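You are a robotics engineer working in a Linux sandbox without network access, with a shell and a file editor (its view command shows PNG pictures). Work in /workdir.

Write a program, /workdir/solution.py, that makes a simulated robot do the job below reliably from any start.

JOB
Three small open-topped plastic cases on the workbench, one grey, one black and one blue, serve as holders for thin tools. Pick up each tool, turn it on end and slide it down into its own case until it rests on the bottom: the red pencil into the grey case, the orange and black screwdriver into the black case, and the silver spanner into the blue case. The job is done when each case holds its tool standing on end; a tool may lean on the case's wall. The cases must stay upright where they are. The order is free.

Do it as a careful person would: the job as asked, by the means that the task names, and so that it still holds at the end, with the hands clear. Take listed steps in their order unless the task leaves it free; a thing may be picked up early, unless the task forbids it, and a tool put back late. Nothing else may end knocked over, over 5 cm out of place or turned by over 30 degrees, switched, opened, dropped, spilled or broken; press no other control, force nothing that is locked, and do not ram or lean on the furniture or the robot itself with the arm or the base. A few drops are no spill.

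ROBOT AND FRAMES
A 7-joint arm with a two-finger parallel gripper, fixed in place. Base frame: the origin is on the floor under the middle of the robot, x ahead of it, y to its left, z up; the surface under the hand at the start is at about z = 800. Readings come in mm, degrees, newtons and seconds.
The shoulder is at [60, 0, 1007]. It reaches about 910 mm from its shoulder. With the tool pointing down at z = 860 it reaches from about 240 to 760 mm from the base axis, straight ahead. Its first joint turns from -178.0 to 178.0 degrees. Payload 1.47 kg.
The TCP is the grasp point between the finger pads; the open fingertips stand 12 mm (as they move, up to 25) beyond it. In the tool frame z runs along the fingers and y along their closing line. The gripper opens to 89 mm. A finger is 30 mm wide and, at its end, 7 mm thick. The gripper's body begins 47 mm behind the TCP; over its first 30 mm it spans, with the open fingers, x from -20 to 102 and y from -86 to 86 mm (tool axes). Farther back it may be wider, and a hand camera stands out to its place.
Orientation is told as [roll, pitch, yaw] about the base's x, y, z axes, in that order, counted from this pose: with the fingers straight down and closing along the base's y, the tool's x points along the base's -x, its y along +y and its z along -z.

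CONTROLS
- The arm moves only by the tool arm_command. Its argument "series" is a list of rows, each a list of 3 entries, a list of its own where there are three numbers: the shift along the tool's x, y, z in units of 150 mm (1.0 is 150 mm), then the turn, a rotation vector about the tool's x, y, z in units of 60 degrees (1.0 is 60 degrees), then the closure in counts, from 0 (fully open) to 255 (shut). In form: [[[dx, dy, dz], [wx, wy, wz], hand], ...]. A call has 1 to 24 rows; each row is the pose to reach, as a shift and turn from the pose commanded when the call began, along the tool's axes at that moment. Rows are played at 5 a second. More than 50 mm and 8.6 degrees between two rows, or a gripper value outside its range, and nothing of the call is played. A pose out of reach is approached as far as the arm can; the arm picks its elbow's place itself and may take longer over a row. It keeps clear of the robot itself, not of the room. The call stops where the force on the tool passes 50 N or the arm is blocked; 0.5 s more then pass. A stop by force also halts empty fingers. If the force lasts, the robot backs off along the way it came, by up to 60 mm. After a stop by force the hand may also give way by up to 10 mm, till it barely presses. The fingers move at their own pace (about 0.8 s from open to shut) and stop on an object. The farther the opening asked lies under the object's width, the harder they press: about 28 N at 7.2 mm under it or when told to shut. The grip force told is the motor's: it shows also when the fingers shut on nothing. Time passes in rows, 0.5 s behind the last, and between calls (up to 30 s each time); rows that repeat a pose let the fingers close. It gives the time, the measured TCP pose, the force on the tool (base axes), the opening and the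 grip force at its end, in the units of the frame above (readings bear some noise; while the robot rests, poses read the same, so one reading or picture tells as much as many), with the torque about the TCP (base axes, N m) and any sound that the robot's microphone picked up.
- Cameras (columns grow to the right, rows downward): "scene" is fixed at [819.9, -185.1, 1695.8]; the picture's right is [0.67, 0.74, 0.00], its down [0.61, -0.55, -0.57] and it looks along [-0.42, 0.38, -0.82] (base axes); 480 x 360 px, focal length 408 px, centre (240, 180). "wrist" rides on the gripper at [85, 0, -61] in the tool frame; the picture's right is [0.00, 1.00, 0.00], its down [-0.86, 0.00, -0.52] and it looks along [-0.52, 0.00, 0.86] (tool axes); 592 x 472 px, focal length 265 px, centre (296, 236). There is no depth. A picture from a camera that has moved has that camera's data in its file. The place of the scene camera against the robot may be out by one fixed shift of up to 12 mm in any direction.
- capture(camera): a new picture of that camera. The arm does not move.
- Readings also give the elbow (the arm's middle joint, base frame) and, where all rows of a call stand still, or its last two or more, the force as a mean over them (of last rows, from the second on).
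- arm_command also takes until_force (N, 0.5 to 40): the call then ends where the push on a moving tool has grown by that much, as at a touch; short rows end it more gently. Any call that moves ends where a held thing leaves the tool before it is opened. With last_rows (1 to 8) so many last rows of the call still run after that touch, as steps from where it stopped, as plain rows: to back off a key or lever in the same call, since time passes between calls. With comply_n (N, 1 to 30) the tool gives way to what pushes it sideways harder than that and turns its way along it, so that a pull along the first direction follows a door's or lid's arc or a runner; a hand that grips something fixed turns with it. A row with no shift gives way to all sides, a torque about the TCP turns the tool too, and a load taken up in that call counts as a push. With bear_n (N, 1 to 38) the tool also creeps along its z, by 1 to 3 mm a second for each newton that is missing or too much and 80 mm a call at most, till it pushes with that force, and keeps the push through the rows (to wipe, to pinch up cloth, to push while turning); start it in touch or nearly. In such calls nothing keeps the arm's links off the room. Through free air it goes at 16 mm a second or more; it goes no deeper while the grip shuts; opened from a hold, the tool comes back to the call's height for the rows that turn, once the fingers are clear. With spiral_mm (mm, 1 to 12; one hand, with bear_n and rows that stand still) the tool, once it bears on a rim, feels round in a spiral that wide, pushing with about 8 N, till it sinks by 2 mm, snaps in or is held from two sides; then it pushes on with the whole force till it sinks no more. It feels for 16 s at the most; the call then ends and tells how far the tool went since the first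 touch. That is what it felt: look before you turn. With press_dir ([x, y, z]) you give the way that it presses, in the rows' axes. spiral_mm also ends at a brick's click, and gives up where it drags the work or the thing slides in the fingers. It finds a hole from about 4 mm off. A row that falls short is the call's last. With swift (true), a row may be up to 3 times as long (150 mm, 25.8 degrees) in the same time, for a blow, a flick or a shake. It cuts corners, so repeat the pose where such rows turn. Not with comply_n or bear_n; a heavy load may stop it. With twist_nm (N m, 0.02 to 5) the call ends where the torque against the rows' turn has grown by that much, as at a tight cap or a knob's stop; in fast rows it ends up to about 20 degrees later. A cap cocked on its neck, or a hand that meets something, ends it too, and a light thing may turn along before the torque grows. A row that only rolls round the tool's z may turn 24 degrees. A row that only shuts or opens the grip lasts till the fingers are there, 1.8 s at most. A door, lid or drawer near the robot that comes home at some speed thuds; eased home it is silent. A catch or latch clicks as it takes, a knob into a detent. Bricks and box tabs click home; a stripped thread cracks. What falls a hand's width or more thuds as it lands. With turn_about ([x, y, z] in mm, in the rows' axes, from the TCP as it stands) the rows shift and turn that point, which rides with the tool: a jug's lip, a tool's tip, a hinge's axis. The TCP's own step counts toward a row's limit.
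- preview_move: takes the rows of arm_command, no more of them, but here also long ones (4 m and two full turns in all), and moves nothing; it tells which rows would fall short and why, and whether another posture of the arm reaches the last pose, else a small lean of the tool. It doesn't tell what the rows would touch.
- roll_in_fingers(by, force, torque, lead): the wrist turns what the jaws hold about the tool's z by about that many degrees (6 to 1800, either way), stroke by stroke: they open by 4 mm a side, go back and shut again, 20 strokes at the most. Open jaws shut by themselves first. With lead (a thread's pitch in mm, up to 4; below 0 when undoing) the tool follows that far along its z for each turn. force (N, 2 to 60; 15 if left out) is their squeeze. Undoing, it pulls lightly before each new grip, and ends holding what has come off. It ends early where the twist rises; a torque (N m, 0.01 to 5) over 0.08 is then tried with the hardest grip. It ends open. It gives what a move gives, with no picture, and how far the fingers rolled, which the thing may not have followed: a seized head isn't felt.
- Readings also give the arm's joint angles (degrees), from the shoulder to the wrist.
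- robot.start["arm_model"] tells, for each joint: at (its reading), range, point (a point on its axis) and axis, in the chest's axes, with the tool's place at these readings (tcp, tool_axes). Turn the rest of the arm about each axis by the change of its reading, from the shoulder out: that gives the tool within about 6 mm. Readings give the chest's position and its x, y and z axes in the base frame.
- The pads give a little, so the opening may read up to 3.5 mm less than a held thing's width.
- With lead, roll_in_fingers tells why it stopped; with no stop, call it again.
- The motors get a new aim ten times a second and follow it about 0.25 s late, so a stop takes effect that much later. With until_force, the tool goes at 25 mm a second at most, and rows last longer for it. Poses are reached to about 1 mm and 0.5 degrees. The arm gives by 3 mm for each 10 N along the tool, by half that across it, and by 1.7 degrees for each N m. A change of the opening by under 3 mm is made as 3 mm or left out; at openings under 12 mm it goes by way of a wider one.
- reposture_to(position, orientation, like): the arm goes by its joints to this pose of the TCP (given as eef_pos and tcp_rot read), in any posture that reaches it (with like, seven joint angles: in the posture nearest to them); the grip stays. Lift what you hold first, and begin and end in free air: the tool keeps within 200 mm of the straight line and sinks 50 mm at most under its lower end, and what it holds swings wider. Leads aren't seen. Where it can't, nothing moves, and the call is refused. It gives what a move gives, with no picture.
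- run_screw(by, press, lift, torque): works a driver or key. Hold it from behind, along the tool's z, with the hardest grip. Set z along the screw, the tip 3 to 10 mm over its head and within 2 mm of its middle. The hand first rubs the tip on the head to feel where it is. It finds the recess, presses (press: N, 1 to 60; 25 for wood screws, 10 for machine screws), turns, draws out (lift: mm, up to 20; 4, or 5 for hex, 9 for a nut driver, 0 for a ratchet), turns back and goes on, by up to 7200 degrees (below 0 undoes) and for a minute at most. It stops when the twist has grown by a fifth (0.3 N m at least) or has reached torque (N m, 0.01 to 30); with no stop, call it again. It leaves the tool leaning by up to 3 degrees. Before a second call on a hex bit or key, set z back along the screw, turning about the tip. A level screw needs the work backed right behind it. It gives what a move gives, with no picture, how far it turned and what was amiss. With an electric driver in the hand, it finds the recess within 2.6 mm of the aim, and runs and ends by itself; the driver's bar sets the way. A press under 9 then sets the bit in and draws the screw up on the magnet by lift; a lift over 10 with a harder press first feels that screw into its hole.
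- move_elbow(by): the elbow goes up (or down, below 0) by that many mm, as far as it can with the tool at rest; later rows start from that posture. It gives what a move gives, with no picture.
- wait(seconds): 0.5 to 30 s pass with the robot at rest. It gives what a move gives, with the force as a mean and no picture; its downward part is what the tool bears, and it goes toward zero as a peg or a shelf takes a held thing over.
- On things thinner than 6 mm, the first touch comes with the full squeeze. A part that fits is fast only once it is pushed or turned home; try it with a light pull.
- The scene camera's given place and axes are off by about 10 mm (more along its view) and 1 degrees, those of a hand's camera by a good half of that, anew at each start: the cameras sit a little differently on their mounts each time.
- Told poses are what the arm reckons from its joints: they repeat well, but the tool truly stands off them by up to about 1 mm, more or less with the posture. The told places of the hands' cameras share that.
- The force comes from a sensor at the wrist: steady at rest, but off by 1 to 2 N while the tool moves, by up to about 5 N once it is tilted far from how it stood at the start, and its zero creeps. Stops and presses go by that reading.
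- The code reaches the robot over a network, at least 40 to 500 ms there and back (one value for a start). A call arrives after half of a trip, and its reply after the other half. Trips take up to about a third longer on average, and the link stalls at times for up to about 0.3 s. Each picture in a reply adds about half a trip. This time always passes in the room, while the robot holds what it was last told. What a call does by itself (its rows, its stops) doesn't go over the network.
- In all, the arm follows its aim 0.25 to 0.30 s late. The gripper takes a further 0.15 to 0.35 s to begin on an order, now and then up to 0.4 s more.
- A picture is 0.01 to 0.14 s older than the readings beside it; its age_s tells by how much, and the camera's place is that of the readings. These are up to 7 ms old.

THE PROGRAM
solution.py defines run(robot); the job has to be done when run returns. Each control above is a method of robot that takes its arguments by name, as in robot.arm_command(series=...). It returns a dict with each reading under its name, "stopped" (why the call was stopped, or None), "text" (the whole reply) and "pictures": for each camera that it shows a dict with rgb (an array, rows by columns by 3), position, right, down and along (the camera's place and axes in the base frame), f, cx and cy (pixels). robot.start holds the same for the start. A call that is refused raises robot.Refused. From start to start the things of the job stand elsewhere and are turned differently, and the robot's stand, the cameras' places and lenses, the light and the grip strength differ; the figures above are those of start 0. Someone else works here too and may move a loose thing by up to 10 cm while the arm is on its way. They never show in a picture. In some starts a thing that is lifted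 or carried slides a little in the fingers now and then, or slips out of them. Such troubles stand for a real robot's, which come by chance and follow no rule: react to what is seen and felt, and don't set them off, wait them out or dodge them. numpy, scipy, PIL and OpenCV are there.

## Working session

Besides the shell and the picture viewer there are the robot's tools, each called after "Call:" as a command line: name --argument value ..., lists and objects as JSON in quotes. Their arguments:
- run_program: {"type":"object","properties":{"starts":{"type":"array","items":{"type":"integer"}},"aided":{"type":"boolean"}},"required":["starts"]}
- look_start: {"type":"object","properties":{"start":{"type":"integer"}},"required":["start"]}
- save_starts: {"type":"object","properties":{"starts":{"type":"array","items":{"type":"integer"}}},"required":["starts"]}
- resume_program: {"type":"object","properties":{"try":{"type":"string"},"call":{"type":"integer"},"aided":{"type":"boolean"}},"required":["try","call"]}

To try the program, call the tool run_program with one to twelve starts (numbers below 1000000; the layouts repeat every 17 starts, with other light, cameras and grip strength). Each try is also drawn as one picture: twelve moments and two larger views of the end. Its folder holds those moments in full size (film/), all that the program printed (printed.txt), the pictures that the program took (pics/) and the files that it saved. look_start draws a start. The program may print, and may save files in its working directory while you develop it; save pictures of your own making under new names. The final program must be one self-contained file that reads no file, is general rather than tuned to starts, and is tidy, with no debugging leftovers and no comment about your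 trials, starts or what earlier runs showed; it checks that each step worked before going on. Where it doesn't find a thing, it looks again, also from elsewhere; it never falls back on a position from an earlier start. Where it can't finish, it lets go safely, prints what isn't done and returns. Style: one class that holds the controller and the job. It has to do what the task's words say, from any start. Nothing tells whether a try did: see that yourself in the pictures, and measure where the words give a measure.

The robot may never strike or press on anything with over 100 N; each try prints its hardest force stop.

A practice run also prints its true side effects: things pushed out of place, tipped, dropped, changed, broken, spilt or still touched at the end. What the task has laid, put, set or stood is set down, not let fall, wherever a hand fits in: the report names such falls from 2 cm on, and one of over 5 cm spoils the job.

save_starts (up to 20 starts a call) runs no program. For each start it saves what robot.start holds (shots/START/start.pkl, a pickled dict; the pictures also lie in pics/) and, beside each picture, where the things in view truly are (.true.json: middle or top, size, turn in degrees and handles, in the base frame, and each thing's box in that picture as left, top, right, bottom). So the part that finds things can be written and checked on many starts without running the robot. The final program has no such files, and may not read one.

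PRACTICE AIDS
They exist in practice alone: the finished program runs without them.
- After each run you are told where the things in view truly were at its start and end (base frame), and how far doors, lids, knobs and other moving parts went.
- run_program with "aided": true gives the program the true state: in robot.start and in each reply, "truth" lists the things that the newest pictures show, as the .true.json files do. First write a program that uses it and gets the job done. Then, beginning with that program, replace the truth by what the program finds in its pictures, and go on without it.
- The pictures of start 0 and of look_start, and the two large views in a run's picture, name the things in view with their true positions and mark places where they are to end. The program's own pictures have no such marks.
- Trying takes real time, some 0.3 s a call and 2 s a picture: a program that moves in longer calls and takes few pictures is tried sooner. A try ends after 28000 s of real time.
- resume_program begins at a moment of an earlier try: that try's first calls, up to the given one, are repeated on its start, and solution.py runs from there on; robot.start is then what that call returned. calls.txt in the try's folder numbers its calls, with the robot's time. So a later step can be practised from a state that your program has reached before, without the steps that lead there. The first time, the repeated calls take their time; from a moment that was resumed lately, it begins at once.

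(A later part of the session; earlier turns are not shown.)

```bash
cd /workdir/dev; cat p0_head.py p1a_cam.py p1b_find.py
```

```text
"""Stand the pencil, the screwdriver and the spanner on end in their cases.

Each tool is taken from above near one end, the hand is turned level so that the tool hangs
upright, and the tool is lowered into its case until it touches the bottom. Things are found
with the wrist camera, which is first calibrated on the grain of the bench.
Units are mm, degrees and newtons; places are in the robot's base frame.
"""
import contextlib
import functools
import itertools
import warnings

import cv2
import numpy as np
from scipy import ndimage, optimize, spatial
from scipy.spatial.transform import Rotation

UP = np.array([0.0, 0.0, 1.0])
HAND_DOWN = np.diag([-1.0, 1.0, -1.0])
BENCH = 800.0
FULL_OPENING = 88.8
FINGER_REACH = 25.0
FINGER_WIDTH = 30.0

# Outer size of each case: across, along, height.
CASES = {"grey": (44, 75, 131), "black": (71, 75, 106), "blue": (47, 75, 111)}
CASE_WALL = 3.0
CASE_FLOOR = 4.0

# Places along a tool are counted from its middle towards its head (point or open jaw).
# On the bench its axis is axis_z high at the middle and dips towards the head.
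# A grip has: its place, the end that goes down (+1 is the head), the width between the fingers,
# the section of what goes into the case (half the flat part, corner radius) and a cost.
# Holds (place, width) serve only to shift a tool that lies too awkwardly for its grips.
# Outline is the least score at which its edges count as seen on the bench.
# Patterns are bands of colour seen from above: from, to, half widths at both ends, strength.
TOOLS = {
    "pencil": dict(
        case="grey", length=173, width=8, height=8, axis_z=4, dip=0, balance=0, outline=0.35,
        holds=[(-70, 7.5), (-35, 7.5), (0, 7.5), (35, 7.5), (68, 7.5)],
        grips=[dict(at=62, down=-1, width=7.5, section=(0, 4), cost=0),
               dict(at=-62, down=1, width=7.5, section=(0, 4), cost=0)],
        pattern=dict(red=[(-86, -76, 3.5, 3.5, 0.4), (-62, 73, 3.8, 3.8, 1)],
                     shiny=[(-76, -62, 3, 3, 0.8)])),
    "screwdriver": dict(
        case="black", length=204, width=34, height=31, axis_z=13.5, dip=2, balance=-40, outline=0.5,
        holds=[(-78, 33), (-52, 33), (22, 6), (48, 6), (74, 6)],
        grips=[dict(at=38, down=-1, width=6, section=(0, 18), cost=0)],
        pattern=dict(orange=[(-104, -88, 10, 16, 0.7), (-25, 0, 12, 13, 0.7)],
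                     neutral=[(-88, -48, 16, 16, 1), (-48, -25, 16, 12, 1), (0, 101, 3, 3, 0.9)])),
    "spanner": dict(
        case="blue", length=174, width=30, height=9, axis_z=4, dip=0, balance=10, outline=0.45,
        holds=[(-76, 21), (-46, 13), (-20, 13.3), (10, 15), (40, 18), (73, 29)],
        grips=[dict(at=40, down=-1, width=18, section=(8, 4.5), cost=1.5),
               dict(at=-46, down=1, width=13, section=(12, 3.5), cost=0)],
        pattern=dict(neutral=[(-88, -82, 4, 10, 1), (-82, -72, 10.5, 10.5, 1), (-72, -66, 10, 6.5, 1),
                              (-66, 20, 5.5, 6, 1), (20, 60, 6, 7.5, 1), (60, 70, 7.5, 14.5, 1),
                              (70, 84, 14.5, 12, 1), (-83, -71, 6, 6, 0.3), (69, 87, 6.5, 6.5, 0.1)],
                     orange=[], red=[])),
}

# Spheres (x, y, z, radius) in the tool frame that cover the gripper, its camera and the wrist.
HAND_SPHERES = np.array(
    [(0, y, -55, 23) for y in (-30, 0, 30)] + [(0, y, -92, 32) for y in (-25, 25)]
    + [(0, 0, -128, 44), (0, 0, -170, 47), (0, 0, -215, 49), (0, 0, -260, 51)]
    + [(-38, 0, -100, 30), (86, 0, -66, 24), (55, 0, -100, 15)], float)
MAST = np.array([-90.0, 170.0])

HOVER = 70.0
LIFT = 110.0
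ABOVE_RIM = 40.0
LEAN = 5.0
RETREAT = 70.0
ATTEMPTS = 4
ROUNDS = 2
BLOCKED = 1000.0

# Least scores at which a thing counts as seen.
HINT = 0.45
CASE_SEEN = 0.55
PATTERN_SEEN = 0.62
SEAT_SEEN = 0.3
CHANGE_SEEN = 20

# Stations of the hand for looking over the bench: angle from the scene camera's aim, distance
# from the shoulder, height, turn of the camera's side from outward, and tilt of the fingers.
SWEEPS = ([(0, 400, 340, 110, 0), (-32, 460, 350, 0, 28), (0, 500, 310, 0, 33), (32, 460, 350, 0, 28)],
          [(55, 450, 300, -30, 25), (16, 520, 300, 0, 22), (-16, 520, 300, 0, 22), (-55, 450, 300, 30, 25)])

MAP_ORIGIN = np.array([-500.0, -1100.0])
MAP_CELL = 5.0
MAP_SHAPE = (440, 340)


# ---------------------------------------------------------------- geometry

def heading(angle):
    """Level unit vector(s) at this angle from the x axis."""
    a = np.radians(angle)
    return np.stack([np.cos(a), np.sin(a), np.zeros_like(a)], -1)


def bearing(vector):
    return np.degrees(np.arctan2(vector[1], vector[0]))


def wrap(angle, period=360.0):
    return (angle + period / 2) % period - period / 2


def turn(vector):
    """Rotation matrix of a rotation vector in degrees."""
    return Rotation.from_rotvec(vector, degrees=True).as_matrix()


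def hand_frame(azimuth, tilt):
    """Tool axes with the camera's side towards azimuth and the fingers raised that way by tilt."""
    c, s = np.cos(np.radians(tilt)), np.sin(np.radians(tilt))
    x, z = heading(azimuth) * c + UP * s, heading(azimuth) * s - UP * c
    return np.column_stack([x, np.cross(z, x), z])


def footprint(place, size):
    """Corners of a rectangle of this size at place = (x, y, yaw)."""
    u, v = heading(place[2])[:2] * size[0] / 2, heading(place[2] + 90)[:2] * size[1] / 2
    return np.asarray(place[:2]) + np.array([u + v, v - u, -u - v, u - v])


def box_distance(points, place, size, top):
    """Distance of points from an upright box whose top is at this height."""
    offset = points[..., :2] - np.asarray(place[:2])
    gaps = np.stack([np.abs(offset @ heading(place[2])[:2]) - size[0] / 2,
                     np.abs(offset @ heading(place[2] + 90)[:2]) - size[1] / 2,
                     points[..., 2] - top], -1)
    return np.linalg.norm(np.maximum(gaps, 0), axis=-1) + np.minimum(gaps.max(-1), 0)


def outline_distance(points, corners):
    """Level distance of points from a convex outline; below zero inside of it."""
    sides = np.roll(corners, -1, 0) - corners
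    offsets = points[..., None, :2] - corners
    return ((sides[:, 1] * offsets[..., 0] - sides[:, 0] * offsets[..., 1]) / np.linalg.norm(sides, axis=1)).max(-1)


def tool_axis(name, places):
    """Points along the axis of a tool that lies at each place."""
    along = np.linspace(-0.5, 0.5, 11)[:, None] * TOOLS[name]["length"]
    return (places * [1, 1, 0] + UP * BENCH)[..., None, :] + along * heading(places[..., 2:])


def finger_tip(opening):
    """How far the fingertips stand beyond the TCP at this opening."""
    return FINGER_REACH - 55 + np.sqrt(55 ** 2 - (opening / 2 - 9) ** 2)


def finger_spheres(opening):
    """Spheres in the tool frame that cover the fingers and their links at this opening."""
    half, tip = opening / 2, finger_tip(opening)
    one_side = [(x, half + y, tip - back, r) for x in (-9, 9)
                for y, back, r in ((4, 7, 7), (6, 22, 9), (12, 40, 12))]
    one_side += [(0, half + 22, tip - 56, 17), (0, 42 + 0.6 * half, -45, 18)]
    return np.array([(x, side * y, z, r) for x, y, z, r in one_side for side in (-1, 1)])


def shortfall(value, wanted):
    """Cost of a value that lies under the wanted one: 0 at or above it, 1 at zero."""
    return (np.maximum(wanted - value, 0) / wanted) ** 2


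# ---------------------------------------------------------------- pictures
# A view is a dict with rgb, the camera's place and axes (columns: right, down, along), its
# focal length and centre, and a mask of the pixels that the hand does not cover.

def make_view(picture):
    return dict(rgb=np.asarray(picture["rgb"]), place=np.array(picture["position"], float),
                axes=np.column_stack([picture["right"], picture["down"], picture["along"]]),
                focal=picture["f"], centre=np.array([picture["cx"], picture["cy"]]) - 0.5,
                open=np.ones(np.shape(picture["rgb"])[:2], np.uint8))


def remounted(view, error):
    """The view with its camera shifted and turned on its mount by error (own axes)."""
    return dict(view, place=view["place"] + view["axes"] @ error[:3], axes=view["axes"] @ turn(error[3:]))


def project(view, points):
    """Pixels and depths of points; what lies behind the camera lands far outside the picture."""
    local = (points - view["place"]) @ view["axes"]
    depth = np.maximum(local[..., 2], 1e-3)
    return np.clip(view["centre"] + view["focal"] * local[..., :2] / depth[..., None], -9000, 9000), depth


def back_project(view, pixels, height):
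    """Points at this height that show at the pixels."""
    rays = (np.asarray(pixels) - view["centre"]) / view["focal"]
    rays = np.concatenate([rays, np.ones_like(rays[..., :1])], -1) @ view["axes"].T
    return view["place"] + rays * (height - view["place"][2]) / np.minimum(rays[..., 2:], -1e-3)


def sample(image, pixels):
    """Values of an image at a two-dimensional array of pixels; zero outside of it."""
    return cv2.remap(image, np.float32(pixels), None, cv2.INTER_LINEAR)


def grid(origin, cell, shape, height):
    x, y = np.meshgrid(origin[0] + cell * np.arange(shape[1]), origin[1] + cell * np.arange(shape[0]))
    return np.stack([x, y, np.full(x.shape, height)], -1)


def top_view(view, points, reach=950):
    """The picture laid out on a level grid of points, and where that shows something."""
    pixels, _ = project(view, points)
    seen = sample(view["open"] * 255, pixels) == 255
    return sample(view["rgb"], pixels), seen & (np.linalg.norm(points - view["place"], axis=-1) < reach)


def grain_features(view):
    """Distinct spots of the bench: their pixels, their places and their descriptors."""
    cell = max(view["place"][2] - BENCH, 250) / view["focal"]
    origin = back_project(view, view["centre"], BENCH)[:2] - 320 * cell
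    image, seen = top_view(view, grid(origin, cell, (640, 640), BENCH), reach=2.2 * cell * view["focal"])
    grey = np.log(cv2.cvtColor(image, cv2.COLOR_RGB2GRAY) + np.float32(10))
    grey = np.uint8(np.clip(128 + 500 * (grey - cv2.GaussianBlur(grey, (0, 0), 10)), 0, 255))
    keys, descriptors = cv2.SIFT_create(2500, contrastThreshold=0.01).detectAndCompute(
        grey, cv2.erode(np.uint8(seen), np.ones((13, 13), np.uint8)))
    places = np.array([[*(origin + cell * (np.array(k.pt) - 0.25)), BENCH] for k in keys]).reshape(-1, 3)
    return project(view, places)[0], places, descriptors


def match_features(first, second, gate):
    """Pixels of the spots that two views share, among those that lie within gate of each other."""
    if min(len(first[1]), len(second[1])) < 2:
        return np.zeros((0, 2)), np.zeros((0, 2))
    near = np.uint8(spatial.distance.cdist(first[1], second[1]) < gate)
    pairs = [(m[0].queryIdx, m[0].trainIdx) for m in cv2.BFMatcher().knnMatch(first[2], second[2], 2, mask=near)
             if len(m) == 2 and m[0].distance < 0.75 * m[1].distance]
    pairs = np.array(pairs, int).reshape(-1, 2)
    return first[0][pairs[:, 0]], second[0][pairs[:, 1]]


def calibrate(views):
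    """Mounting error of the camera that makes the views agree, and how many spots then do."""
    features = [grain_features(view) for view in views]
    matches = [(i, j, *match_features(features[i], features[j], 70))
               for i, j in itertools.combinations(range(len(views)), 2)]

    def mismatch(guess):
        moved = [remounted(view, guess) for view in views]
        return np.vstack([project(moved[j], back_project(moved[i], a, BENCH))[0] - b
                          for i, j, a, b in matches])

    def residuals(guess):
        return np.concatenate([mismatch(guess).ravel(), guess / [8, 8, 8, 1, 1, 1]])

    guess = np.zeros(6)
    for scale in (8, 2, 0.6):
        guess = optimize.least_squares(residuals, guess, loss="cauchy", f_scale=scale).x
    return guess, int((np.linalg.norm(mismatch(guess), axis=1) < 1.5).sum())


def hide_hand(view):
    """Mark the pixels that the gripper covers in a view of the wrist camera."""
    position, frame, opening = view["hand"]
    view["open"] = np.ones_like(view["open"])
    half = opening / 2
    tip = finger_tip(opening) + 1
    blocks = [((-17, 17), (side * (half - 1), side * (half + 9)), (tip - 45, tip)) for side in (-1, 1)]
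    blocks += [((-17, 17), (side * (half + 3), side * (half + 16)), (tip - 50, tip - 12)) for side in (-1, 1)]
    blocks += [((-17, 17), (side * (half + 3), side * (half + 32)), (-55, tip - 38)) for side in (-1, 1)]
    blocks += [((-17, 17), (side * (half + 10), side * (half + 52)), (-55, -36)) for side in (-1, 1)]
    blocks.append(((-20, 20), (-56, 56), (-55, -45)))
    for block in blocks:
        pixels, _ = project(view, position + np.array(list(itertools.product(*block))) @ frame.T)
        cv2.fillConvexPoly(view["open"], cv2.convexHull(np.int32(np.round(pixels))), 0)


def ramp(value, low, high):
    return np.clip((value - low) / (high - low), 0, 1)


def colour_maps(view):
    """How much each pixel looks like each colour, judged against the wood of the bench."""
    logs = np.log(cv2.GaussianBlur(np.float32(view["rgb"]), (0, 0), 0.6) + 8)
    red, yellow, light = logs[..., 0] - logs[..., 1], logs[..., 1] - logs[..., 2], logs.mean(-1)
    wood = (np.abs(red - 0.37) < 0.15) & (np.abs(yellow - 0.42) < 0.25) & (view["open"] > 0)
    wood_red, wood_yellow = (float(np.median(np.append(c[wood], 0.37))) for c in (red, yellow))
    weight = np.float32(wood) + 1e-3
    light -= cv2.blur(light * weight, (121, 121)) / cv2.blur(weight, (121, 121))
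    warmth = (red + yellow) / (wood_red + wood_yellow)
    blue = ramp(warmth, -0.4, -0.9)
    neutral = ramp(warmth, 0.8, 0.35) * (1 - blue)
    dark = ramp(light, -0.5, -1.1)
    return dict(blue=blue, neutral=neutral, black=neutral * dark, grey=neutral * (1 - dark),
                shiny=neutral * ramp(light, -0.3, 0.2),
                red=ramp(red - wood_red - yellow + wood_yellow, 0.1, 0.6) * ramp(red, 0.1, 0.3),
                orange=ramp(red - wood_red, 0.08, 0.3) * ramp(yellow - wood_yellow, -0.15, 0))


def edge_field(view, blur):
    """Strength and direction of the edges in a picture, as vectors at twice the gradient's angle."""
    logs = np.log(np.float32(view["rgb"]) + 15)
    logs = cv2.GaussianBlur(2.5 * logs - 1.5 * logs.mean(-1, keepdims=True), (0, 0), blur)
    down, right = np.gradient(logs * np.float32(blur), axis=(0, 1))
    energy = cv2.GaussianBlur((right ** 2 + down ** 2).sum(-1), (0, 0), 1.5 * blur) + 0.08 ** 2
    field = np.dstack([(right ** 2 - down ** 2).sum(-1), 2 * (right * down).sum(-1)])
    return field * (view["open"] / energy)[..., None].astype(np.float32)


def studied(view):
    """The view with its maps of colours, brightness and edges (blurred and sharp)."""
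    return dict(view, colours=colour_maps(view), light=np.log(np.float32(view["rgb"]).mean(-1) + 12),
                edges=[edge_field(view, blur) for blur in (2.0, 1.0)])


def edge_match(field, pixels, steps):
    """How well edges run through the pixels along the steps."""
    value, (x, y) = sample(field, pixels), np.moveaxis(steps, -1, 0)
    return (value[..., 0] * (y * y - x * x) - value[..., 1] * 2 * x * y) / (x * x + y * y + 1e-9)


def lattice(*spans):
    """All combinations of values from -reach to reach, for spans of (reach, step)."""
    values = [step * np.arange(-round(reach / step), round(reach / step) + 1) for reach, step in spans]
    return np.stack(np.meshgrid(*values, indexing="ij"), -1).reshape(-1, len(spans))


def best_first(fits):
    """Pairs of a place and its score, ordered by the score."""
    return sorted(fits, key=lambda fit: -fit[1])


def climb(score, guess, steps, rounds=6):
    """The best place near the guess by a search in ever smaller steps, and its score."""
    moves = lattice(*[(step, step) for step in steps])
    for _ in range(rounds):
        scores = score(guess + moves)
        move = moves[np.argmax(scores)]
        guess, moves = guess + move, moves * (0.8 if move.any() else 0.5)
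    return guess, scores.max()


# ---------------------------------------------------------------- finding the cases

def case_spots(name, views, centre, radius, count):
    """Spots at which the views show an upright patch of the case's colour, best first."""
    height, cell = CASES[name][2], 8
    spots = grid(np.subtract(centre, radius), cell, (int(2 * radius / cell) + 1,) * 2, BENCH)
    inside = [(a, b, height) for a in (-14, 14) for b in (-14, 14)] + [(0, 0, height * 0.7), (0, 0, height * 0.4)]
    outside = [(a, b, height) for a, b in ((0, -58), (0, 58), (41, -41), (41, 41), (58, 0))] + [(-58, 0, 0)]
    total, seen = 0, 1
    for view in views:
        away = heading(bearing(np.moveaxis(spots - view["place"], -1, 0)))
        across = np.cross(UP, away)
        values = [sample(view["colours"][name], project(view, spots + a * away + b * across + c * UP)[0])
                  for a, b, c in inside + outside]
        visible = sample(view["open"], project(view, spots + UP * height)[0])
        total = total + visible * (np.mean(values[:len(inside)], 0) - np.mean(values[len(inside):], 0))
        seen = seen + visible
    score = total / seen
    peaks = score * (score == ndimage.maximum_filter(score, 7))
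    order = np.argsort(-peaks, axis=None)[:count]
    return spots.reshape(-1, 3)[order[peaks.ravel()[order] > 0.4 * peaks.max()], :2]


def rim_points(name, places, inset):
    """Points along the four sides of a case's rim, this far in from its outside, for each place."""
    a, b, height = np.multiply(CASES[name], [0.5, 0.5, 1]) - [inset, inset, 0]
    run, flat = np.linspace(-0.8, 0.8, 5), np.ones(5)
    x, y = a * np.r_[flat, -run, -flat, run], b * np.r_[run, flat, -run, -flat]
    middles = np.column_stack([places[:, :2], np.full(len(places), BENCH + height)])[:, None]
    return middles + x[:, None] * heading(places[:, 2:]) + y[:, None] * heading(places[:, 2:] + 90)


def case_score(name, views, places):
    """How well a light rim round an inside of the case's colour shows at each place."""
    rings = np.concatenate([rim_points(name, places, inset) for inset in (1.5, 7, -4)], 1)
    total, seen = 0, 0.3
    for view in views:
        rim, inside, outside = np.split(project(view, rings)[0], 3, 1)
        steps = np.gradient(rim.reshape(-1, 4, 5, 2), axis=2).reshape(rim.shape)
        light, colour = view["light"], view["colours"][name]
        ridge = np.tanh(4 * (sample(light, rim) - sample(light, inside)))
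        contrast = sample(colour, inside) - 0.5 * sample(colour, outside)
        edges = edge_match(view["edges"][0], rim, steps)
        visible = sample(view["open"], inside) * sample(view["open"], outside)
        total = total + ((0.4 * ridge + 0.5 * contrast + 0.2 * edges) * visible).mean(1)
        seen = seen + visible.mean()
    return total / seen


def fit_case(name, views, spot):
    """Best place of a case near a spot, and its score."""
    places = [*spot, 0] + lattice((24, 4), (24, 4), (90, 7.5))
    scores = case_score(name, views, places)
    return best_first(climb(lambda p: case_score(name, views, p), places[i], (2, 2, 4), 7)
                      for i in np.argsort(-scores)[:5])[0]


def find_case(name, views, centre, radius):
    """Likely places of a case within the radius of a centre, with scores, best first."""
    return best_first(fit_case(name, views, spot) for spot in (centre, *case_spots(name, views, centre, radius, 4)))


def change_in_case(name, views, places):
    """Area (square mm) in which the opening of a case differs between two views from the same side."""
    half = np.array(CASES[name][:2]) // 2 + 2
    points = grid(-half, 1, 2 * half[::-1] + 1, BENCH + CASES[name][2])
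    yaws = places[0][2], places[0][2] + wrap(places[1][2] - places[0][2], 90)
    old, new = (sample(cv2.GaussianBlur(np.log(np.float32(view["rgb"]) + 15), (0, 0), 0.8),
                       project(view, points @ turn(yaw * UP).T + place * [1, 1, 0])[0])
                for view, place, yaw in zip(views, places, yaws))
    new -= np.median(new - old, (0, 1))
    nearby = np.ones((9, 9), np.uint8)
    change = np.maximum(new - cv2.dilate(old, nearby), cv2.erode(old, nearby) - new).max(-1)
    return int((change[5:-5, 5:-5] > 0.12).sum())
```

```bash
cd /workdir/dev; cat p1c_tools.py
```

```text
# ---------------------------------------------------------------- finding the tools

def tool_pattern(name, cell):
    """The tool's colours as seen from above, with a margin of bench round it."""
    tool, fine = TOOLS[name], cell / 3
    half = np.ceil(np.array([tool["width"] / 2 + 10, tool["length"] / 2 + 12]) / cell).astype(int)
    side, along = np.meshgrid(*(fine * np.arange(-3 * h - 1, 3 * h + 2) for h in half), indexing="ij")
    layers = np.zeros((*side.shape, len(tool["pattern"])), np.float32)
    for layer, bands in enumerate(tool["pattern"].values()):
        for start, end, first, last, value in bands:
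            layers[(along >= start) & (along <= end)
                   & (np.abs(side) <= np.interp(along, (start, end), (first, last))), layer] = value
    layers = cv2.GaussianBlur(layers, (0, 0), 2.0)[1::3, 1::3]
    return layers - layers.mean((0, 1))


def laid_out(views, colours, points):
    """Colour maps of several views on a level grid of points; nearer and steeper views count more."""
    total, weights = 0, 1e-9
    for view in views:
        pixels, _ = project(view, points)
        offset = view["place"] - points
        weight = sample(view["bench"], pixels) * (offset[..., 2] * 300 / (offset ** 2).sum(-1)) ** 2
        total = total + np.dstack([sample(view["colours"][c], pixels) for c in colours]) * weight[..., None]
        weights = weights + weight[..., None]
    return np.float32(total / weights)


def match_tool(name, views, centre, radius, cell, yaws):
    """For each yaw, the place within the radius of a centre at which the tool's pattern fits best."""
    pattern = tool_pattern(name, cell)
    window, count = pattern.shape[:2], int(radius / cell)
    half = count + window[1] // 2 + window[0] // 2
    points = grid(np.subtract(centre, half * cell), cell, (2 * half + 1,) * 2, BENCH + TOOLS[name]["axis_z"])
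    image = laid_out(views, TOOLS[name]["pattern"], points)
    image = cv2.morphologyEx(image, cv2.MORPH_TOPHAT, np.ones((int(40 / cell) | 1,) * 2))
    offsets = cell * np.arange(-count, count + 1)
    near = np.hypot(offsets, offsets[:, None]) <= radius
    rows, columns = (2 * count + side for side in window)
    fits = []
    for yaw in yaws:
        axes = heading(np.array([yaw, yaw + 90.0]))[:, :2].T
        mapping = np.column_stack([axes, half - axes @ [columns // 2, rows // 2]])
        turned = cv2.warpAffine(image, mapping, (columns, rows), flags=cv2.INTER_LINEAR | cv2.WARP_INVERSE_MAP)
        spread = cv2.blur(turned ** 2, window[::-1]) - cv2.blur(turned, window[::-1]) ** 2
        spread = spread[window[0] // 2:-(window[0] // 2), window[1] // 2:-(window[1] // 2)].sum(-1)
        wanted = (pattern ** 2).sum(-1).mean()
        scores = cv2.matchTemplate(turned, pattern, cv2.TM_CCORR) * near
        scores /= np.prod(window) * np.sqrt(wanted * (spread + 0.08 * wanted))
        row, column = np.unravel_index(np.argmax(scores), scores.shape)
        fits.append((np.array([*(centre + axes @ offsets[[column, row]]), yaw]), scores[row, column]))
    return best_first(fits)


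def find_tool(name, views, cases, centre, radius):
    """Likely places of a tool on the bench within the radius of a centre, with scores, best first."""
    for view in views:
        hide_cases(view, cases)
    rough, fits = match_tool(name, views, np.asarray(centre), radius, 3, np.arange(0, 360, 5)), []
    for _ in range(4):
        place = rough[0][0]
        fits.append(match_tool(name, views, place[:2], 12, 1, place[2] + np.arange(-4, 4.1, 0.8))[0])
        rough = [fit for fit in rough if abs(wrap(fit[0][2] - place[2])) > 25]
    return best_first(fits)


def hide_cases(view, cases):
    """Mark the pixels in which the bench is hidden by the hand or by a case."""
    view["bench"] = view["open"].copy()
    for name, place in cases.items():
        corners = [(*corner, BENCH + z) for corner in footprint(place, np.add(CASES[name][:2], 4))
                   for z in (0, CASES[name][2])]
        pixels, depths = project(view, np.array(corners))
        if depths.min() > 10:
            cv2.fillConvexPoly(view["bench"], cv2.convexHull(np.int32(np.round(pixels))), 0)


# ---------------------------------------------------------------- outlines of the tools

def tool_outline(name, eye):
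    """Short pieces of the tool's edges as seen from the eye, and their weights.

    Coordinates are the tool's own: along it, across it, and up from its axis.
    """
    def sides(*stations, up=0):
        along, radius = np.array(stations, float).T
        run = np.linspace(along[0], along[-1], 10)
        return [np.column_stack([run, sign * np.interp(run, along, radius), np.full(10, up)]) for sign in (-1, 1)]

    def arc(centre, radius, towards, reach):
        angles = np.radians(np.linspace(-reach, reach, 9))[:, None]
        return [centre + radius * (np.cos(angles) * towards + np.sin(angles) * [0, 1, 0])]

    def band(along, radius, reach=45):
        return arc([along, 0, 0], radius, UP, reach)

    def cap(along, radius, sign):
        square = np.cross([0, sign, 0], eye - [along, 0, 0])
        return arc([along, 0, 0], radius, square / np.linalg.norm(square), 70)

    def flat(along, radius, up, sign, reach=80):
        return arc([along, 0, up], radius, np.array([sign, 0, 0]), reach)

    if name == "pencil":
        parts = [(1, sides((-76, 3.6), (73, 3.7))), (1, cap(-83, 3.4, -1)), (0.7, band(-76, 3.4)),
                 (0.7, band(-62, 3.4)), (0.7, band(73, 3.4)), (0.7, sides((74, 3.4), (86, 0.9))),
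                 (0.5, cap(86, 1, 1))]
    elif name == "screwdriver":
        parts = [(1, sides((-84, 16), (-50, 16), (-25, 12))), (1, sides((2, 3), (96, 3))),
                 (1, cap(-87, 16, -1)), (1, band(-84, 15.5)), (1, band(-24, 12, 30)), (0.5, cap(-11, 12.5, 1)),
                 (0.7, band(87, 3)), (0.7, cap(99, 2.3, 1))]
    else:
        parts = [(1, sides((-64, 6.3), (-50, 5.5), (20, 6), (45, 6.6), (58, 8), up=0)),
                 (1, flat(-76.5, 10.5, 3, -1)), (0.5, flat(-76.5, 10.5, 3, 1)),
                 (0.7, flat(-76.5, 7, 3, -1)), (0.7, flat(-76.5, 7, 3, 1)),
                 (1, flat(73, 14.5, 1, -1)), (1, sides((73, 14.5), (78, 13.6), (82, 11.4), (85, 8), up=1)),
                 (1, flat(74.5, 7, 1, -1)), (0.5, sides((73, 6.8), (83, 6.8), up=1))]
    pieces = [(np.stack([curve[:-1], curve[1:]], 1), weight / len(curves))
              for weight, curves in parts for curve in curves]
    weights = np.concatenate([np.full(len(piece), weight / len(piece)) for piece, weight in pieces])
    return np.concatenate([piece for piece, _ in pieces]), weights / weights.sum()


def outline_score(view, level, outline, middles, frames):
    """How well a tool's outline shows for each of its poses."""
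    pieces, weights = outline
    points = middles[:, None] + pieces.reshape(-1, 3) @ frames.transpose(0, 2, 1)
    pixels, _ = project(view, points)
    first, second = pixels[:, ::2], pixels[:, 1::2]
    return edge_match(view["edges"][level], (first + second) / 2, second - first) @ weights


def best_pose(score, candidates, steps):
    """Refine the best of the candidates, first on blurred edges and then on sharp ones."""
    scores = np.concatenate([score(part, 0) for part in np.array_split(candidates, len(candidates) // 4000 + 1)])
    starts = []
    while len(starts) < 18:
        starts.append(candidates[np.argmax(scores)])
        scores[(np.abs(candidates - starts[-1]) < 3 * np.array(steps)).all(1)] = -9
    return best_first(climb(lambda poses: score(poses, 1), start, steps, 8) for start in starts)[0]


def trace_tool(name, view, place):
    """Place near the given one at which the outline of a tool on the bench shows best, and how well."""
    tool = TOOLS[name]

    def poses(places):
        middles = np.column_stack([places[:, :2], np.full(len(places), BENCH + tool["axis_z"])])
        return middles, turn(places[:, 2:] * UP) @ turn([0, tool["dip"], 0])

    middle, frame = (a[0] for a in poses(place[None]))
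    outline = tool_outline(name, (view["place"] - middle) @ frame)
    moves = lattice((12, 2), (9, 1.5), (6, 1.5)) @ turn(place[2] * UP).T
    return best_pose(lambda places, level: outline_score(view, level, outline, *poses(places)),
                     place + moves, (1.2, 1.2, 0.8))


# ---------------------------------------------------------------- a tool in the hand
# Its seat is (along, out, sideways, droop): how far it sits towards its upper end from the
# grip's place, its distance beyond the TCP, its offset along the closing line, and the angle
# by which its foot has swung away from the palm.

def ways_to_grip(name):
    """The tool's grips, with the fingers straight down or tilted a little along the tool."""
    return [dict(grip, tilt=tilt, skew=0, cost=grip["cost"] + abs(tilt) / 2.5)
            for grip in TOOLS[name]["grips"] for tilt in (0, -15, 15)]


def ways_to_hold(name):
    """The tool's holds, with the hand either way round, tilted along the tool or turned askew to it."""
    return [dict(at=at, width=width, down=down, tilt=tilt, skew=skew,
                 cost=abs(at - TOOLS[name]["balance"]) / 30 + (tilt / 14) ** 2 + abs(skew) / 3)
            for (at, width), down, tilt, skew in itertools.product(
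                TOOLS[name]["holds"], (-1, 1), (0, -15, 15, -30, 30, -42, 42), (0, -25, 25))]


def first_seat(name, grip):
    """Seat of a tool that has just been taken from the bench."""
    tool, tilt = TOOLS[name], np.radians(grip["tilt"])
    height = tool["axis_z"] - grip["at"] * np.sin(np.radians(tool["dip"]))
    out = FINGER_REACH + FINGER_WIDTH / 2 * abs(np.tan(tilt)) + (1 - height) / np.cos(tilt)
    return np.array([0, out, 0, tool["dip"] * grip["down"] - grip["tilt"]])


def held_poses(grip, seats):
    """Middle and own axes of a tool in the hand's frame for each seat."""
    along, out, sideways, droop = seats.T
    axes = np.column_stack([np.cos(np.radians(droop)), 0 * droop, -np.sin(np.radians(droop))])
    middles = np.column_stack([0 * along, sideways, out]) + axes * (along + grip["at"] * grip["down"])[:, None]
    heads, ups = -grip["down"] * axes, np.cross([0, 1, 0], axes)
    return middles, np.stack([heads, np.cross(ups, heads), ups], -1)


def held_ends(name, grip, seat):
    """Foot and upper end of a held tool in the hand's frame."""
    middle, frame = (a[0] for a in held_poses(grip, seat[None]))
    half = frame[:, 0] * grip["down"] * TOOLS[name]["length"] / 2
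    return middle + half, middle - half


def collar_score(view, middles, frames):
    """How well the screwdriver's orange collar and the dark rubber behind it show for each pose."""
    marks = np.array([(-5, 0, 11), (-11, 0, 12.5), (-16, 0, 12), (-21, 0, 12),
                      (-28, 0, 12.5), (-36, 0, 14), (-48, 0, 16), (-62, 0, 16)])
    neutral = sample(view["colours"]["neutral"], project(view, middles[:, None] + marks @ frames.transpose(0, 2, 1))[0])
    return neutral[:, 4:].mean(1) - neutral[:, :4].mean(1)


def trace_held(name, grip, view, expected, droops):
    """Seat at which a held tool's outline shows best in a view in the hand's frame, and how well."""
    middle, frame = (a[0] for a in held_poses(grip, expected[None]))
    outline = tool_outline(name, (view["place"] - middle) @ frame)

    def score(seats, level):
        change = np.abs(seats - expected)
        change[:, 1] = np.maximum(change[:, 1] - 0.3 * change[:, 3], 0)
        poses = held_poses(grip, seats)
        collar = collar_score(view, *poses) if name == "screwdriver" else 0
        return outline_score(view, level, outline, *poses) + 0.2 * collar - change @ [0.002, 0.025, 0.005, 0.002]

    seats = lattice((26, 2), (9, 3), (1, 1), (np.ptp(droops) / 2, 1.2)) + [*expected[:2], 0, np.mean(droops)]
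    return best_pose(score, seats, (0.8, 1, 0.5, 0.7))
```

```bash
cd /workdir/dev; cat p2_arm.py
```

```text
# ---------------------------------------------------------------- the robot and its job

def require(condition, otherwise):
    if not condition:
        raise RuntimeError(otherwise)


class ToolSorter:
    """Controller of the arm and the job that it does."""

    def __init__(self, robot):
        self.robot = robot
        self.state = robot.start
        self.setbacks = (RuntimeError, LookupError, robot.Refused)
        self.random = np.random.default_rng(0)
        model, chest = robot.start["arm_model"], np.array(robot.start["chest position"])
        self.home = np.array(model["at"])
        self.limits = np.array(model["range"])
        self.pivots = np.array(model["point"]) + chest
        self.axes = np.array(model["axis"])
        self.axes /= np.linalg.norm(self.axes, axis=1, keepdims=True)
        self.home_tcp = np.array(model["tcp"]) + chest
        self.home_frame = np.array(model["tool_axes"]).T
        self.shoulder = self.pivots[1]
        self.opening = FULL_OPENING
        self.cases = {}
        self.tools = {}
        self.filled = set()
        self.held = None
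        self.room = None
        self.patch = np.zeros((0, 2))
        self.empty_case = None
        self.scene_places = {}
        self.mount_error = np.zeros(6)
        self.scene_shift = np.zeros(3)
        self.first_view = self.wrist_view(robot.start["pictures"]["wrist"])
        self.mount_place = (self.first_view["place"] - self.position) @ self.frame
        self.mount_frame = self.frame.T @ self.first_view["axes"]
        scene = make_view(robot.start["pictures"]["scene"])
        self.outward = bearing(back_project(scene, scene["centre"], BENCH) - self.shoulder)
        self.middle = (self.shoulder + 550 * heading(self.outward))[:2]
        self.survey_room()

    # ------------------------------------------------------------ readings and plain moves

    @property
    def position(self):
        return np.array(self.state["eef_pos"])

    @property
    def frame(self):
        return Rotation.from_euler("xyz", self.state["tcp_rot"], degrees=True).as_matrix() @ HAND_DOWN

    @property
    def joints(self):
        return np.array(self.state["joint angles"])

    @property
    def spread(self):
        return self.state["gripper_width"]

    def move(self, position, frame=None, step=30.0, **options):
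        """Move the TCP on a straight line; False if the move was stopped or fell short."""
        frame = self.frame if frame is None else frame
        closure = int(round(255 * (1 - self.opening / FULL_OPENING)))
        while True:
            shift = self.frame.T @ (position - self.position)
            spin = Rotation.from_matrix(self.frame.T @ frame).as_rotvec(degrees=True)
            count = int(max(np.linalg.norm(shift) / step, np.linalg.norm(spin) / 7)) + 1
            shares = np.minimum(np.arange(1, min(count + 1, 24) + 1) / count, 1)
            rows = [[(shift * k / 150).tolist(), (spin * k / 60).tolist(), closure] for k in shares]
            self.state = self.robot.arm_command(series=rows, **options)
            self.check_grip()
            if self.state["stopped"] or "out of reach" in self.state["text"]:
                return False
            if shares[-1] == 1:
                return True

    def set_fingers(self, opening):
        self.opening = opening
        row = [[0, 0, 0], [0, 0, 0], int(round(255 * (1 - opening / FULL_OPENING)))]
        self.state = self.robot.arm_command(series=[row] * 3)

    def hop(self, posture):
        """Go by the joints to a nearby posture; False if the robot refuses or is stopped."""
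        tcp, frame = (a[0] for a in self.forward(posture)[:2])
        with warnings.catch_warnings():
            warnings.simplefilter("ignore")
            angles = Rotation.from_matrix(frame @ HAND_DOWN).as_euler("xyz", degrees=True)
        try:
            self.state = self.robot.reposture_to(position=tcp.tolist(), orientation=angles.tolist(),
                                                 like=posture.tolist())
        except self.robot.Refused:
            return False
        self.check_grip()
        return not self.state["stopped"]

    def gripping(self):
        return self.held is not None and self.spread > 2.5

    def check_grip(self):
        require(self.held is None or self.gripping(), "it slipped out of the fingers")

    # ------------------------------------------------------------ kinematics

    def forward(self, postures):
        """TCP, tool axes, joint pivots and joint axes for each posture."""
        angles = np.radians(np.atleast_2d(postures) - self.home)
        rotation, shift = np.tile(np.eye(3), (len(angles), 1, 1)), np.zeros((len(angles), 3))
        pivots, axes = [], []
        for angle, pivot, axis in zip(angles.T, self.pivots, self.axes):
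            pivots.append(rotation @ pivot + shift)
            axes.append(rotation @ axis)
            cross, angle = np.cross(np.eye(3), axis), angle[:, None, None]
            rotation = rotation @ (np.eye(3) + np.sin(angle) * cross + (1 - np.cos(angle)) * (cross @ cross))
            shift = pivots[-1] - rotation @ pivot
        return (rotation @ self.home_tcp + shift, rotation @ self.home_frame,
                np.stack(pivots, 1), np.stack(axes, 1))

    def inverse(self, positions, frames, seeds, rounds=25):
        """Postures near the seeds that reach the poses, and which of them do."""
        postures = np.array(np.atleast_2d(seeds), float)
        for _ in range(rounds):
            tcp, frame, pivots, axes = self.forward(postures)
            twist = Rotation.from_matrix(frames @ frame.transpose(0, 2, 1)).as_rotvec()
            error = np.hstack([(positions - tcp) / 300, twist])
            jacobian = np.concatenate([np.cross(axes, tcp[:, None] - pivots) / 300, axes], 2)
            normal = jacobian.transpose(0, 2, 1) @ jacobian + 1e-3 * np.eye(6)
            change = np.degrees(jacobian @ np.linalg.solve(normal, error[..., None]))[..., 0]
            change /= np.maximum(1, np.abs(change).max(1, keepdims=True) / 30)
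            postures = np.clip(postures + change, self.limits[:, 0] + 3, self.limits[:, 1] - 3)
        return postures, np.linalg.norm(error, axis=1) < 3e-3

    def postures_for(self, positions, frames, tries):
        """Elbow-up postures for a list of poses, with the index of the pose that each reaches."""
        index = np.repeat(np.arange(len(positions)), tries)
        positions, frames = np.array(positions)[index], np.array(frames)[index]
        wrists = positions - frames[:, :, 2] * 247 - self.shoulder
        seeds = self.random.uniform([-25, -10, -35, 60, -140, 40, -160], [25, 45, 35, 130, 140, 100, 160],
                                    (len(index), 7))
        seeds[:, 0] += bearing(wrists.T) - 0.7 * seeds[:, 2]
        seeds[:, 4] *= np.clip(1.2 + frames[:, 2, 2], 0, 1)
        postures, reached = self.inverse(positions, frames, seeds)
        reached &= (postures[:, 5] > 10) & (np.abs(postures[:, 2]) < 95) & (np.abs(postures[:, 0]) < 150)
        return postures[reached], index[reached]

    def awkwardness(self, postures):
        """Cost of postures near a joint's end, a straight elbow or wrist, or with a low elbow."""
        margin = np.minimum(postures - self.limits[:, 0], self.limits[:, 1] - postures)
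        margin[:, 3] = np.minimum(margin[:, 3] + 12, postures[:, 3] - 22)
        margin[:, 5] = np.minimum(margin[:, 5], postures[:, 5])
        elbow = self.forward(postures)[2][:, 3]
        margin[:, 1] = np.minimum(margin[:, 1], postures[:, 1] + 55)
        return (4 * shortfall(margin, 28).sum(1) + (postures[:, 2] / 110) ** 2
                + shortfall(elbow[:, 2] - self.shoulder[2], 120))

    # ------------------------------------------------------------ keeping clear

    def obstacles(self, without=(), filled=None):
        """Known things as boxes (place, size, top); a filled case counts with its tool."""
        filled = self.filled if filled is None else filled
        boxes = []
        for name, tool in TOOLS.items():
            case = tool["case"]
            if case in self.cases and case not in without:
                size = np.array(CASES[case])
                boxes.append((self.cases[case], size, BENCH + size[2]))
                if name in filled:
                    boxes.append((self.cases[case], size + 0.3 * tool["length"],
                                  BENCH + CASE_FLOOR + tool["length"]))
            if name in self.tools and name not in filled and name not in without:
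                boxes.append((self.tools[name], (tool["length"], tool["width"]), BENCH + tool["height"]))
        return boxes

    def held_spheres(self):
        if self.held is None:
            return np.zeros((0, 4))
        return np.column_stack([np.linspace(*held_ends(*self.held), 8),
                                np.full(8, TOOLS[self.held[0]]["width"] / 2 + 5)])

    def clearances(self, postures, boxes, opening, carrying=True):
        """Least gap of each posture to the boxes, the bench and the robot, and to unknown ground."""
        tcp, frame, pivots, axes = self.forward(postures)
        fingers = finger_spheres(opening)
        local = np.vstack([fingers, HAND_SPHERES] + [self.held_spheres()] * carrying)
        forearm = pivots[:, 4, None] - axes[:, 4, None] * np.arange(0, 343, 85)[:, None]
        centres = np.concatenate([tcp[:, None] + local[:, :3] @ frame.transpose(0, 2, 1),
                                  forearm, pivots[:, 3, None]], 1)
        radii = np.concatenate([local[:, 3], [62] * 5, [85]])
        gaps = np.linalg.norm(centres[..., :2] - MAST, axis=-1) - 35
        for box in boxes:
            gaps = np.minimum(gaps, box_distance(centres, *box))
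        beyond_fingers, hand = slice(len(fingers), None), slice(0, len(local) + 1)
        gaps[:, beyond_fingers] = np.minimum(gaps[:, beyond_fingers], centres[:, beyond_fingers, 2] - BENCH)
        trunk = box_distance(centres[:, hand], (*self.shoulder[:2], 0), (0, 0), self.shoulder[2]) - 85
        gaps[:, hand] = np.minimum(gaps[:, hand], trunk)
        return (gaps - radii).min(1), (self.free_ground(centres) - radii).min(1)

    def free_ground(self, points):
        """Level distance of points from ground that is not known to be free of tall things."""
        cells = (points[..., :2] - MAP_ORIGIN) / MAP_CELL
        low = ndimage.map_coordinates(self.room, [cells[..., 1], cells[..., 0]], order=1, mode="nearest")
        high = np.minimum(points[..., 2] - BENCH + 280, 600)
        return np.maximum(low, high - np.linalg.norm(points[..., :2] - self.shoulder[:2], axis=-1))

    def survey_room(self):
        """Note the patch of bench on which the things stand, and the free ground from there to the robot."""
        things = [footprint(place, size) for place, size, _ in self.obstacles(filled=())]
        if things:
            self.patch = cv2.convexHull(np.float32(np.vstack([self.patch, *things])))[:, 0]
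        corners = [self.shoulder[:2] + 390 * heading(np.arange(0.0, 360, 20))[:, :2]]
        corners += [footprint(place, np.add(size[:2], 60)) for place, size, _ in self.obstacles(filled=())]
        corners.append(self.home_tcp[:2] + 130 * heading(np.arange(0.0, 360, 45))[:, :2])
        outline = cv2.convexHull(np.int32((np.vstack(corners) - MAP_ORIGIN) / MAP_CELL))
        free = cv2.fillConvexPoly(np.zeros(MAP_SHAPE, np.uint8), outline, 1) > 0
        self.room = MAP_CELL * (ndimage.distance_transform_edt(free) - ndimage.distance_transform_edt(~free))

    def risk(self, postures, boxes, opening, wanted, carrying=True, least=2):
        """Cost of postures that come nearer than wanted to anything."""
        gap, ground = self.clearances(postures, boxes, opening, carrying)
        return 8 * shortfall(gap, wanted) + BLOCKED * (gap < least) + np.minimum(3 * shortfall(ground + 10, 40), 100)

    def route(self, goal):
        """Cheapest way by the joints to the goal, straight or over one stop; with its cost."""
        start, boxes = self.joints, self.obstacles()
        stops = (start + goal) / 2 + self.random.normal(size=(150, 7)) * [15, 15, 10, 15, 25, 20, 45]
        stops[:75] += (goal - start) * self.random.uniform(-0.5, 0.5, (75, 7))
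        stops[::2, 1] -= 15
        stops[0] = (start + goal) / 2
        stops = np.clip(stops, self.limits[:, 0] + 8, self.limits[:, 1] - 8)
        stops[1:, 5] = np.maximum(stops[1:, 5], 20)
        share = np.linspace(0, 1, 14)[:, None, None]
        paths = np.concatenate([start + (stops - start) * share, stops + (goal - stops) * share[1:]])
        least = min(2, self.clearances(start, boxes, self.spread)[0][0] - 2)
        risks = self.risk(paths.reshape(-1, 7), boxes, self.spread, 60, least=least).reshape(len(paths), -1)

        costs = risks.mean(0) * 3 + risks.max(0) + np.abs(np.diff(paths, axis=0)).max(2).sum(0) / 200
        if self.held:
            tcp = self.forward(paths.reshape(-1, 7))[0].reshape(len(paths), -1, 3)
            costs += self.drop_cost(tcp).mean(0)
        costs[0] -= 0.3
        best = np.argmin(costs)
        return ([goal] if best == 0 else [stops[best], goal]), costs[best]

    def drop_cost(self, points):
        """Cost of carrying a tool high, or away from the part of the bench where the things stand."""
        return ((np.maximum(outline_distance(points, self.patch) + 60, 0) / 80) ** 2
                + (np.maximum(points[..., 2] - BENCH - 250, 0) / 120) ** 2)

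    def travel(self, goal):
        """Take the arm to a posture through free air; False if it did not get there."""
        for _ in range(3):
            stops, cost = self.route(goal)
            if cost < BLOCKED and all(self.follow(stop) for stop in stops):
                return True
        return False

    def follow(self, goal):
        """Go straight by the joints, in hops short enough for the robot to take as they are."""
        start = self.joints
        count = int((np.abs(goal - start) / [50, 40, 50, 40, 50, 40, 100]).max()) + 1
        for posture in np.linspace(start, goal, count + 1)[1:]:
            if not self.hop(posture) or np.abs(self.joints - posture).max() > 25:
                return False
        return True

    def rise(self, height):
        """Lift the hand straight up by this much, or by as much of it as the arm does easily."""
        heights = np.linspace(height, 0, 9)
        postures, reached = self.inverse(self.position + heights[:, None] * UP, self.frame, [self.joints] * 9, 10)
        easy = self.awkwardness(postures) < self.awkwardness(self.joints[None])[0] + 2
        return self.move(self.position + UP * heights[np.argmax(reached & easy)], step=20)

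    # ------------------------------------------------------------ planning

    def tool_gap(self, name, places, boxes):
        """Least gap to the boxes of a tool that lies at each place."""
        points = tool_axis(name, places)
        gaps = [box_distance(points, *box).min(-1) for box in boxes]
        return np.min(gaps + [np.full(points.shape[:-2], 300)], 0) - TOOLS[name]["width"] / 2

    def grip_pose(self, name, grip, place, seat):
        """Pose of the hand with a tool that lies at this place, its camera towards the end that stays up."""
        frame = hand_frame(place[2] + grip["skew"] + 90 * (1 + grip["down"]),
                           TOOLS[name]["dip"] * grip["down"] - seat[3])
        point = np.array([*place[:2], BENCH + TOOLS[name]["axis_z"]])
        point += grip["at"] * (heading(place[2]) - UP * np.sin(np.radians(TOOLS[name]["dip"])))
        middle, axes = (a[0] for a in held_poses(grip, seat[None]))
        return point - frame @ (middle + grip["at"] * axes[:, 0]), frame

    def plan_reach(self, pose, opening, boxes, tries):
        """Best posture from which the hand comes straight down to a pose on the bench, and its cost."""
        low, _ = self.postures_for([pose[0]], [pose[1]], tries)
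        if not len(low):
            return None, 2 * BLOCKED
        high, reached = self.inverse(pose[0] + UP * HOVER, pose[1], low, 8)
        costs = (self.awkwardness(low) + self.awkwardness(high) + BLOCKED * ~reached
                 + np.maximum(*(self.risk(q, boxes, opening, 25, False, 4) for q in (low, high)))
                 + np.abs(high - self.joints).max(1) / 1000)
        return high[np.argmin(costs)], costs.min()

    def plan_pick(self, name, grips, filled=None, further=lambda grip: 0):
        """Cheapest of these ways to take a tool from the bench, counting the further cost of each."""
        place, boxes = self.tools[name], self.obstacles([name], filled)
        best = dict(cost=BLOCKED)
        for grip in sorted(grips, key=lambda grip: grip["cost"]):
            if grip["cost"] >= best["cost"]:
                break
            turned = place + (heading(place[2]) - heading(place[2] + grip["skew"])) * grip["at"] + UP * grip["skew"]
            if grip["skew"] and self.tool_gap(name, turned, boxes) < 5:
                continue
            opening = grip["width"] + 22 + FINGER_WIDTH * abs(np.tan(np.radians(grip["skew"])))
            pose = self.grip_pose(name, grip, place, first_seat(name, grip))
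            posture, cost = self.plan_reach(pose, opening, boxes, 30)
            cost += grip["cost"]
            if cost < best["cost"]:
                cost += further(grip)
            if cost < best["cost"]:
                best = dict(grip=grip, opening=opening, posture=posture, cost=cost)
        return best

    def plan_lay_down(self):
        """A free place among the things for the held tool, and a posture over it."""
        name, grip, seat = self.held
        boxes = self.obstacles([name])
        places = [*self.patch.mean(0), 0] + lattice((240, 30), (240, 30), (165, 15))
        points = tool_axis(name, places)
        costs = (12 * shortfall(self.tool_gap(name, places, [box for box in boxes if box[2] > BENCH + 50]), 130)
                 + 12 * shortfall(self.tool_gap(name, places, boxes), 45)
                 + (np.maximum(outline_distance(points, self.patch).max(1) + 10, 0) / 25) ** 2
                 + (np.maximum(np.linalg.norm(points[..., :2] - self.shoulder[:2], axis=-1).max(1) - 640, 0) / 25) ** 2
                 + np.linalg.norm(places[:, :2] - self.position[:2], axis=1) / 300
                 + np.abs(wrap(places[:, 2] + 90 * (1 + grip["down"]) - bearing(self.frame[:, 1]) - 90)) / 90)
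        plans = []
        for index in np.argsort(costs)[:60:4]:
            posture, cost = self.plan_reach(self.grip_pose(name, grip, places[index], seat), self.spread + 22, boxes, 20)
            plans.append(dict(place=places[index], posture=posture, cost=cost + costs[index]))
        return min(plans, key=lambda plan: plan["cost"])

    def upright_pose(self, name, grip, seat, azimuth, height):
        """Pose of the hand that holds a tool upright, its foot at this height in the middle of its case."""
        frame = hand_frame(azimuth, 90 - seat[3])
        foot = np.array([*self.cases[TOOLS[name]["case"]][:2], BENCH + height])
        return foot - frame @ held_ends(name, grip, seat)[0], frame

    def play(self, name, grip, azimuth):
        """How far an upright tool can move from the middle of its case along each of the case's axes."""
        case = TOOLS[name]["case"]
        flat, radius = grip["section"]
        spans = flat * np.abs(heading(azimuth + 90 - self.cases[case][2])[:2]) + radius
        return np.array(CASES[case][:2]) / 2 - CASE_WALL - spans

    def resting_pose(self, name, grip, seat, azimuth):
        """Pose of the hand with the tool on its case's floor, leaning into the corner away from the hand."""
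        case = TOOLS[name]["case"]
        axes = heading(self.cases[case][2] + np.array([0, 90]))
        axes *= np.where(axes @ heading(azimuth) < 0, -1, 1)[:, None]
        reach = np.maximum(self.play(name, grip, azimuth) - 2, 0)
        slant = np.minimum(np.radians(LEAN) * CASES[case][2] / np.sqrt(2), 2 * reach)
        position, frame = self.upright_pose(name, grip, seat, azimuth, CASE_FLOOR)
        foot = held_ends(name, grip, seat)[0]
        leaning = turn(np.degrees(np.cross(UP, slant @ axes) / CASES[case][2])) @ frame
        return position + (reach - slant) @ axes + (frame - leaning) @ foot, leaning

    def plan_insertion(self, name, grip, seat, filled=None):
        """Best side from which to lower a held tool into its case."""
        case = TOOLS[name]["case"]
        boxes = self.obstacles([name, case], filled)
        sides = np.arange(-75, 76, 7.5)
        azimuths = bearing(self.cases[case][:2] - self.shoulder[:2]) + sides
        resting = [self.resting_pose(name, grip, seat, a) for a in azimuths]
        low, index = self.postures_for(*zip(*resting), 16)
        if not len(low):
            return dict(cost=BLOCKED)
        positions, frames = (np.array(part)[index] for part in zip(*resting))
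        back, leaves = self.inverse(positions - RETREAT * heading(azimuths[index]), frames, low, 8)
        over = [self.upright_pose(name, grip, seat, a, CASES[case][2] + ABOVE_RIM) for a in azimuths]
        high, rises = self.inverse(*(np.array(part)[index] for part in zip(*over)), low, 8)
        play = np.array([self.play(name, grip, a).min() for a in azimuths])
        costs = (self.awkwardness(low) + self.awkwardness(high) + BLOCKED * ~(rises & leaves)
                 + 6 * shortfall(play[index], 14) + (sides[index] / 90) ** 2
                 + np.max([self.risk(q, boxes, grip["width"] + 35, 35, False) for q in (low, high, back)], 0))
        costs += np.abs(high - self.joints).max(1) / 1000
        best = np.argmin(costs)
        return dict(azimuth=azimuths[index[best]], posture=high[best], cost=costs[best])

    def plan_tool(self, name, filled=None):
        """The pick that is cheapest together with the insertion that follows it."""
        return self.plan_pick(name, ways_to_grip(name), filled,
                              lambda grip: self.plan_insertion(name, grip, first_seat(name, grip), filled)["cost"])

    def next_tool(self, names):
        """The tool to begin with so that filled cases are least in the way of the others."""
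        @functools.lru_cache(None)
        def cost(name, before):
            return self.plan_tool(name, self.filled | before)["cost"]

        unknown = [name for name in names if name not in self.tools or TOOLS[name]["case"] not in self.cases]
        if unknown or len(names) == 1:
            return (unknown or names)[0]
        return min(itertools.permutations(names),
                   key=lambda order: sum(cost(n, frozenset(order[:i])) * 0.95 ** i for i, n in enumerate(order)))[0]

    def plan_view(self, target, unlike):
        """Postures, best first, from which the wrist camera sees the target from a new side."""
        outward = bearing(target - self.shoulder)
        poses, costs = [], []
        for side, slant, distance, roll in itertools.product(
                (-50, -25, 0, 25, 50), (8, 22, 36, 50), (260, 320, 400), (0, 180, 90, -90)):
            sight = heading(outward + side) * np.sin(np.radians(slant)) - UP * np.cos(np.radians(slant))
            right = heading(outward + side - 90)
            camera = np.column_stack([right, np.cross(sight, right), sight]) @ turn([0, 0, roll])
            frame = camera @ turn([-24 if self.held else -12, 0, 0]) @ self.mount_frame.T
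            poses.append((target - sight * distance - frame @ self.mount_place, frame))
            sameness = sum(shortfall(np.linalg.norm(sight - (target - eye) / np.linalg.norm(target - eye)), 0.6)
                           for eye in unlike)
            costs.append((slant / 45) ** 2 + distance / 250 + 4 * sameness)
        postures, index = self.postures_for(*zip(*poses), 3)
        if not len(postures):
            return []
        tcp = self.forward(postures)[0]
        costs = (np.array(costs)[index] + self.awkwardness(postures) + 5 * shortfall(tcp[:, 2] - BENCH, 200)
                 + self.risk(postures, self.obstacles(filled=TOOLS), self.spread, 70)
                 + np.abs(postures - self.joints).max(1) / 150)
        if self.held:
            costs += self.drop_cost(tcp)
        order = np.argsort(costs)[:30:6]
        return postures[order[costs[order] < BLOCKED]]
```

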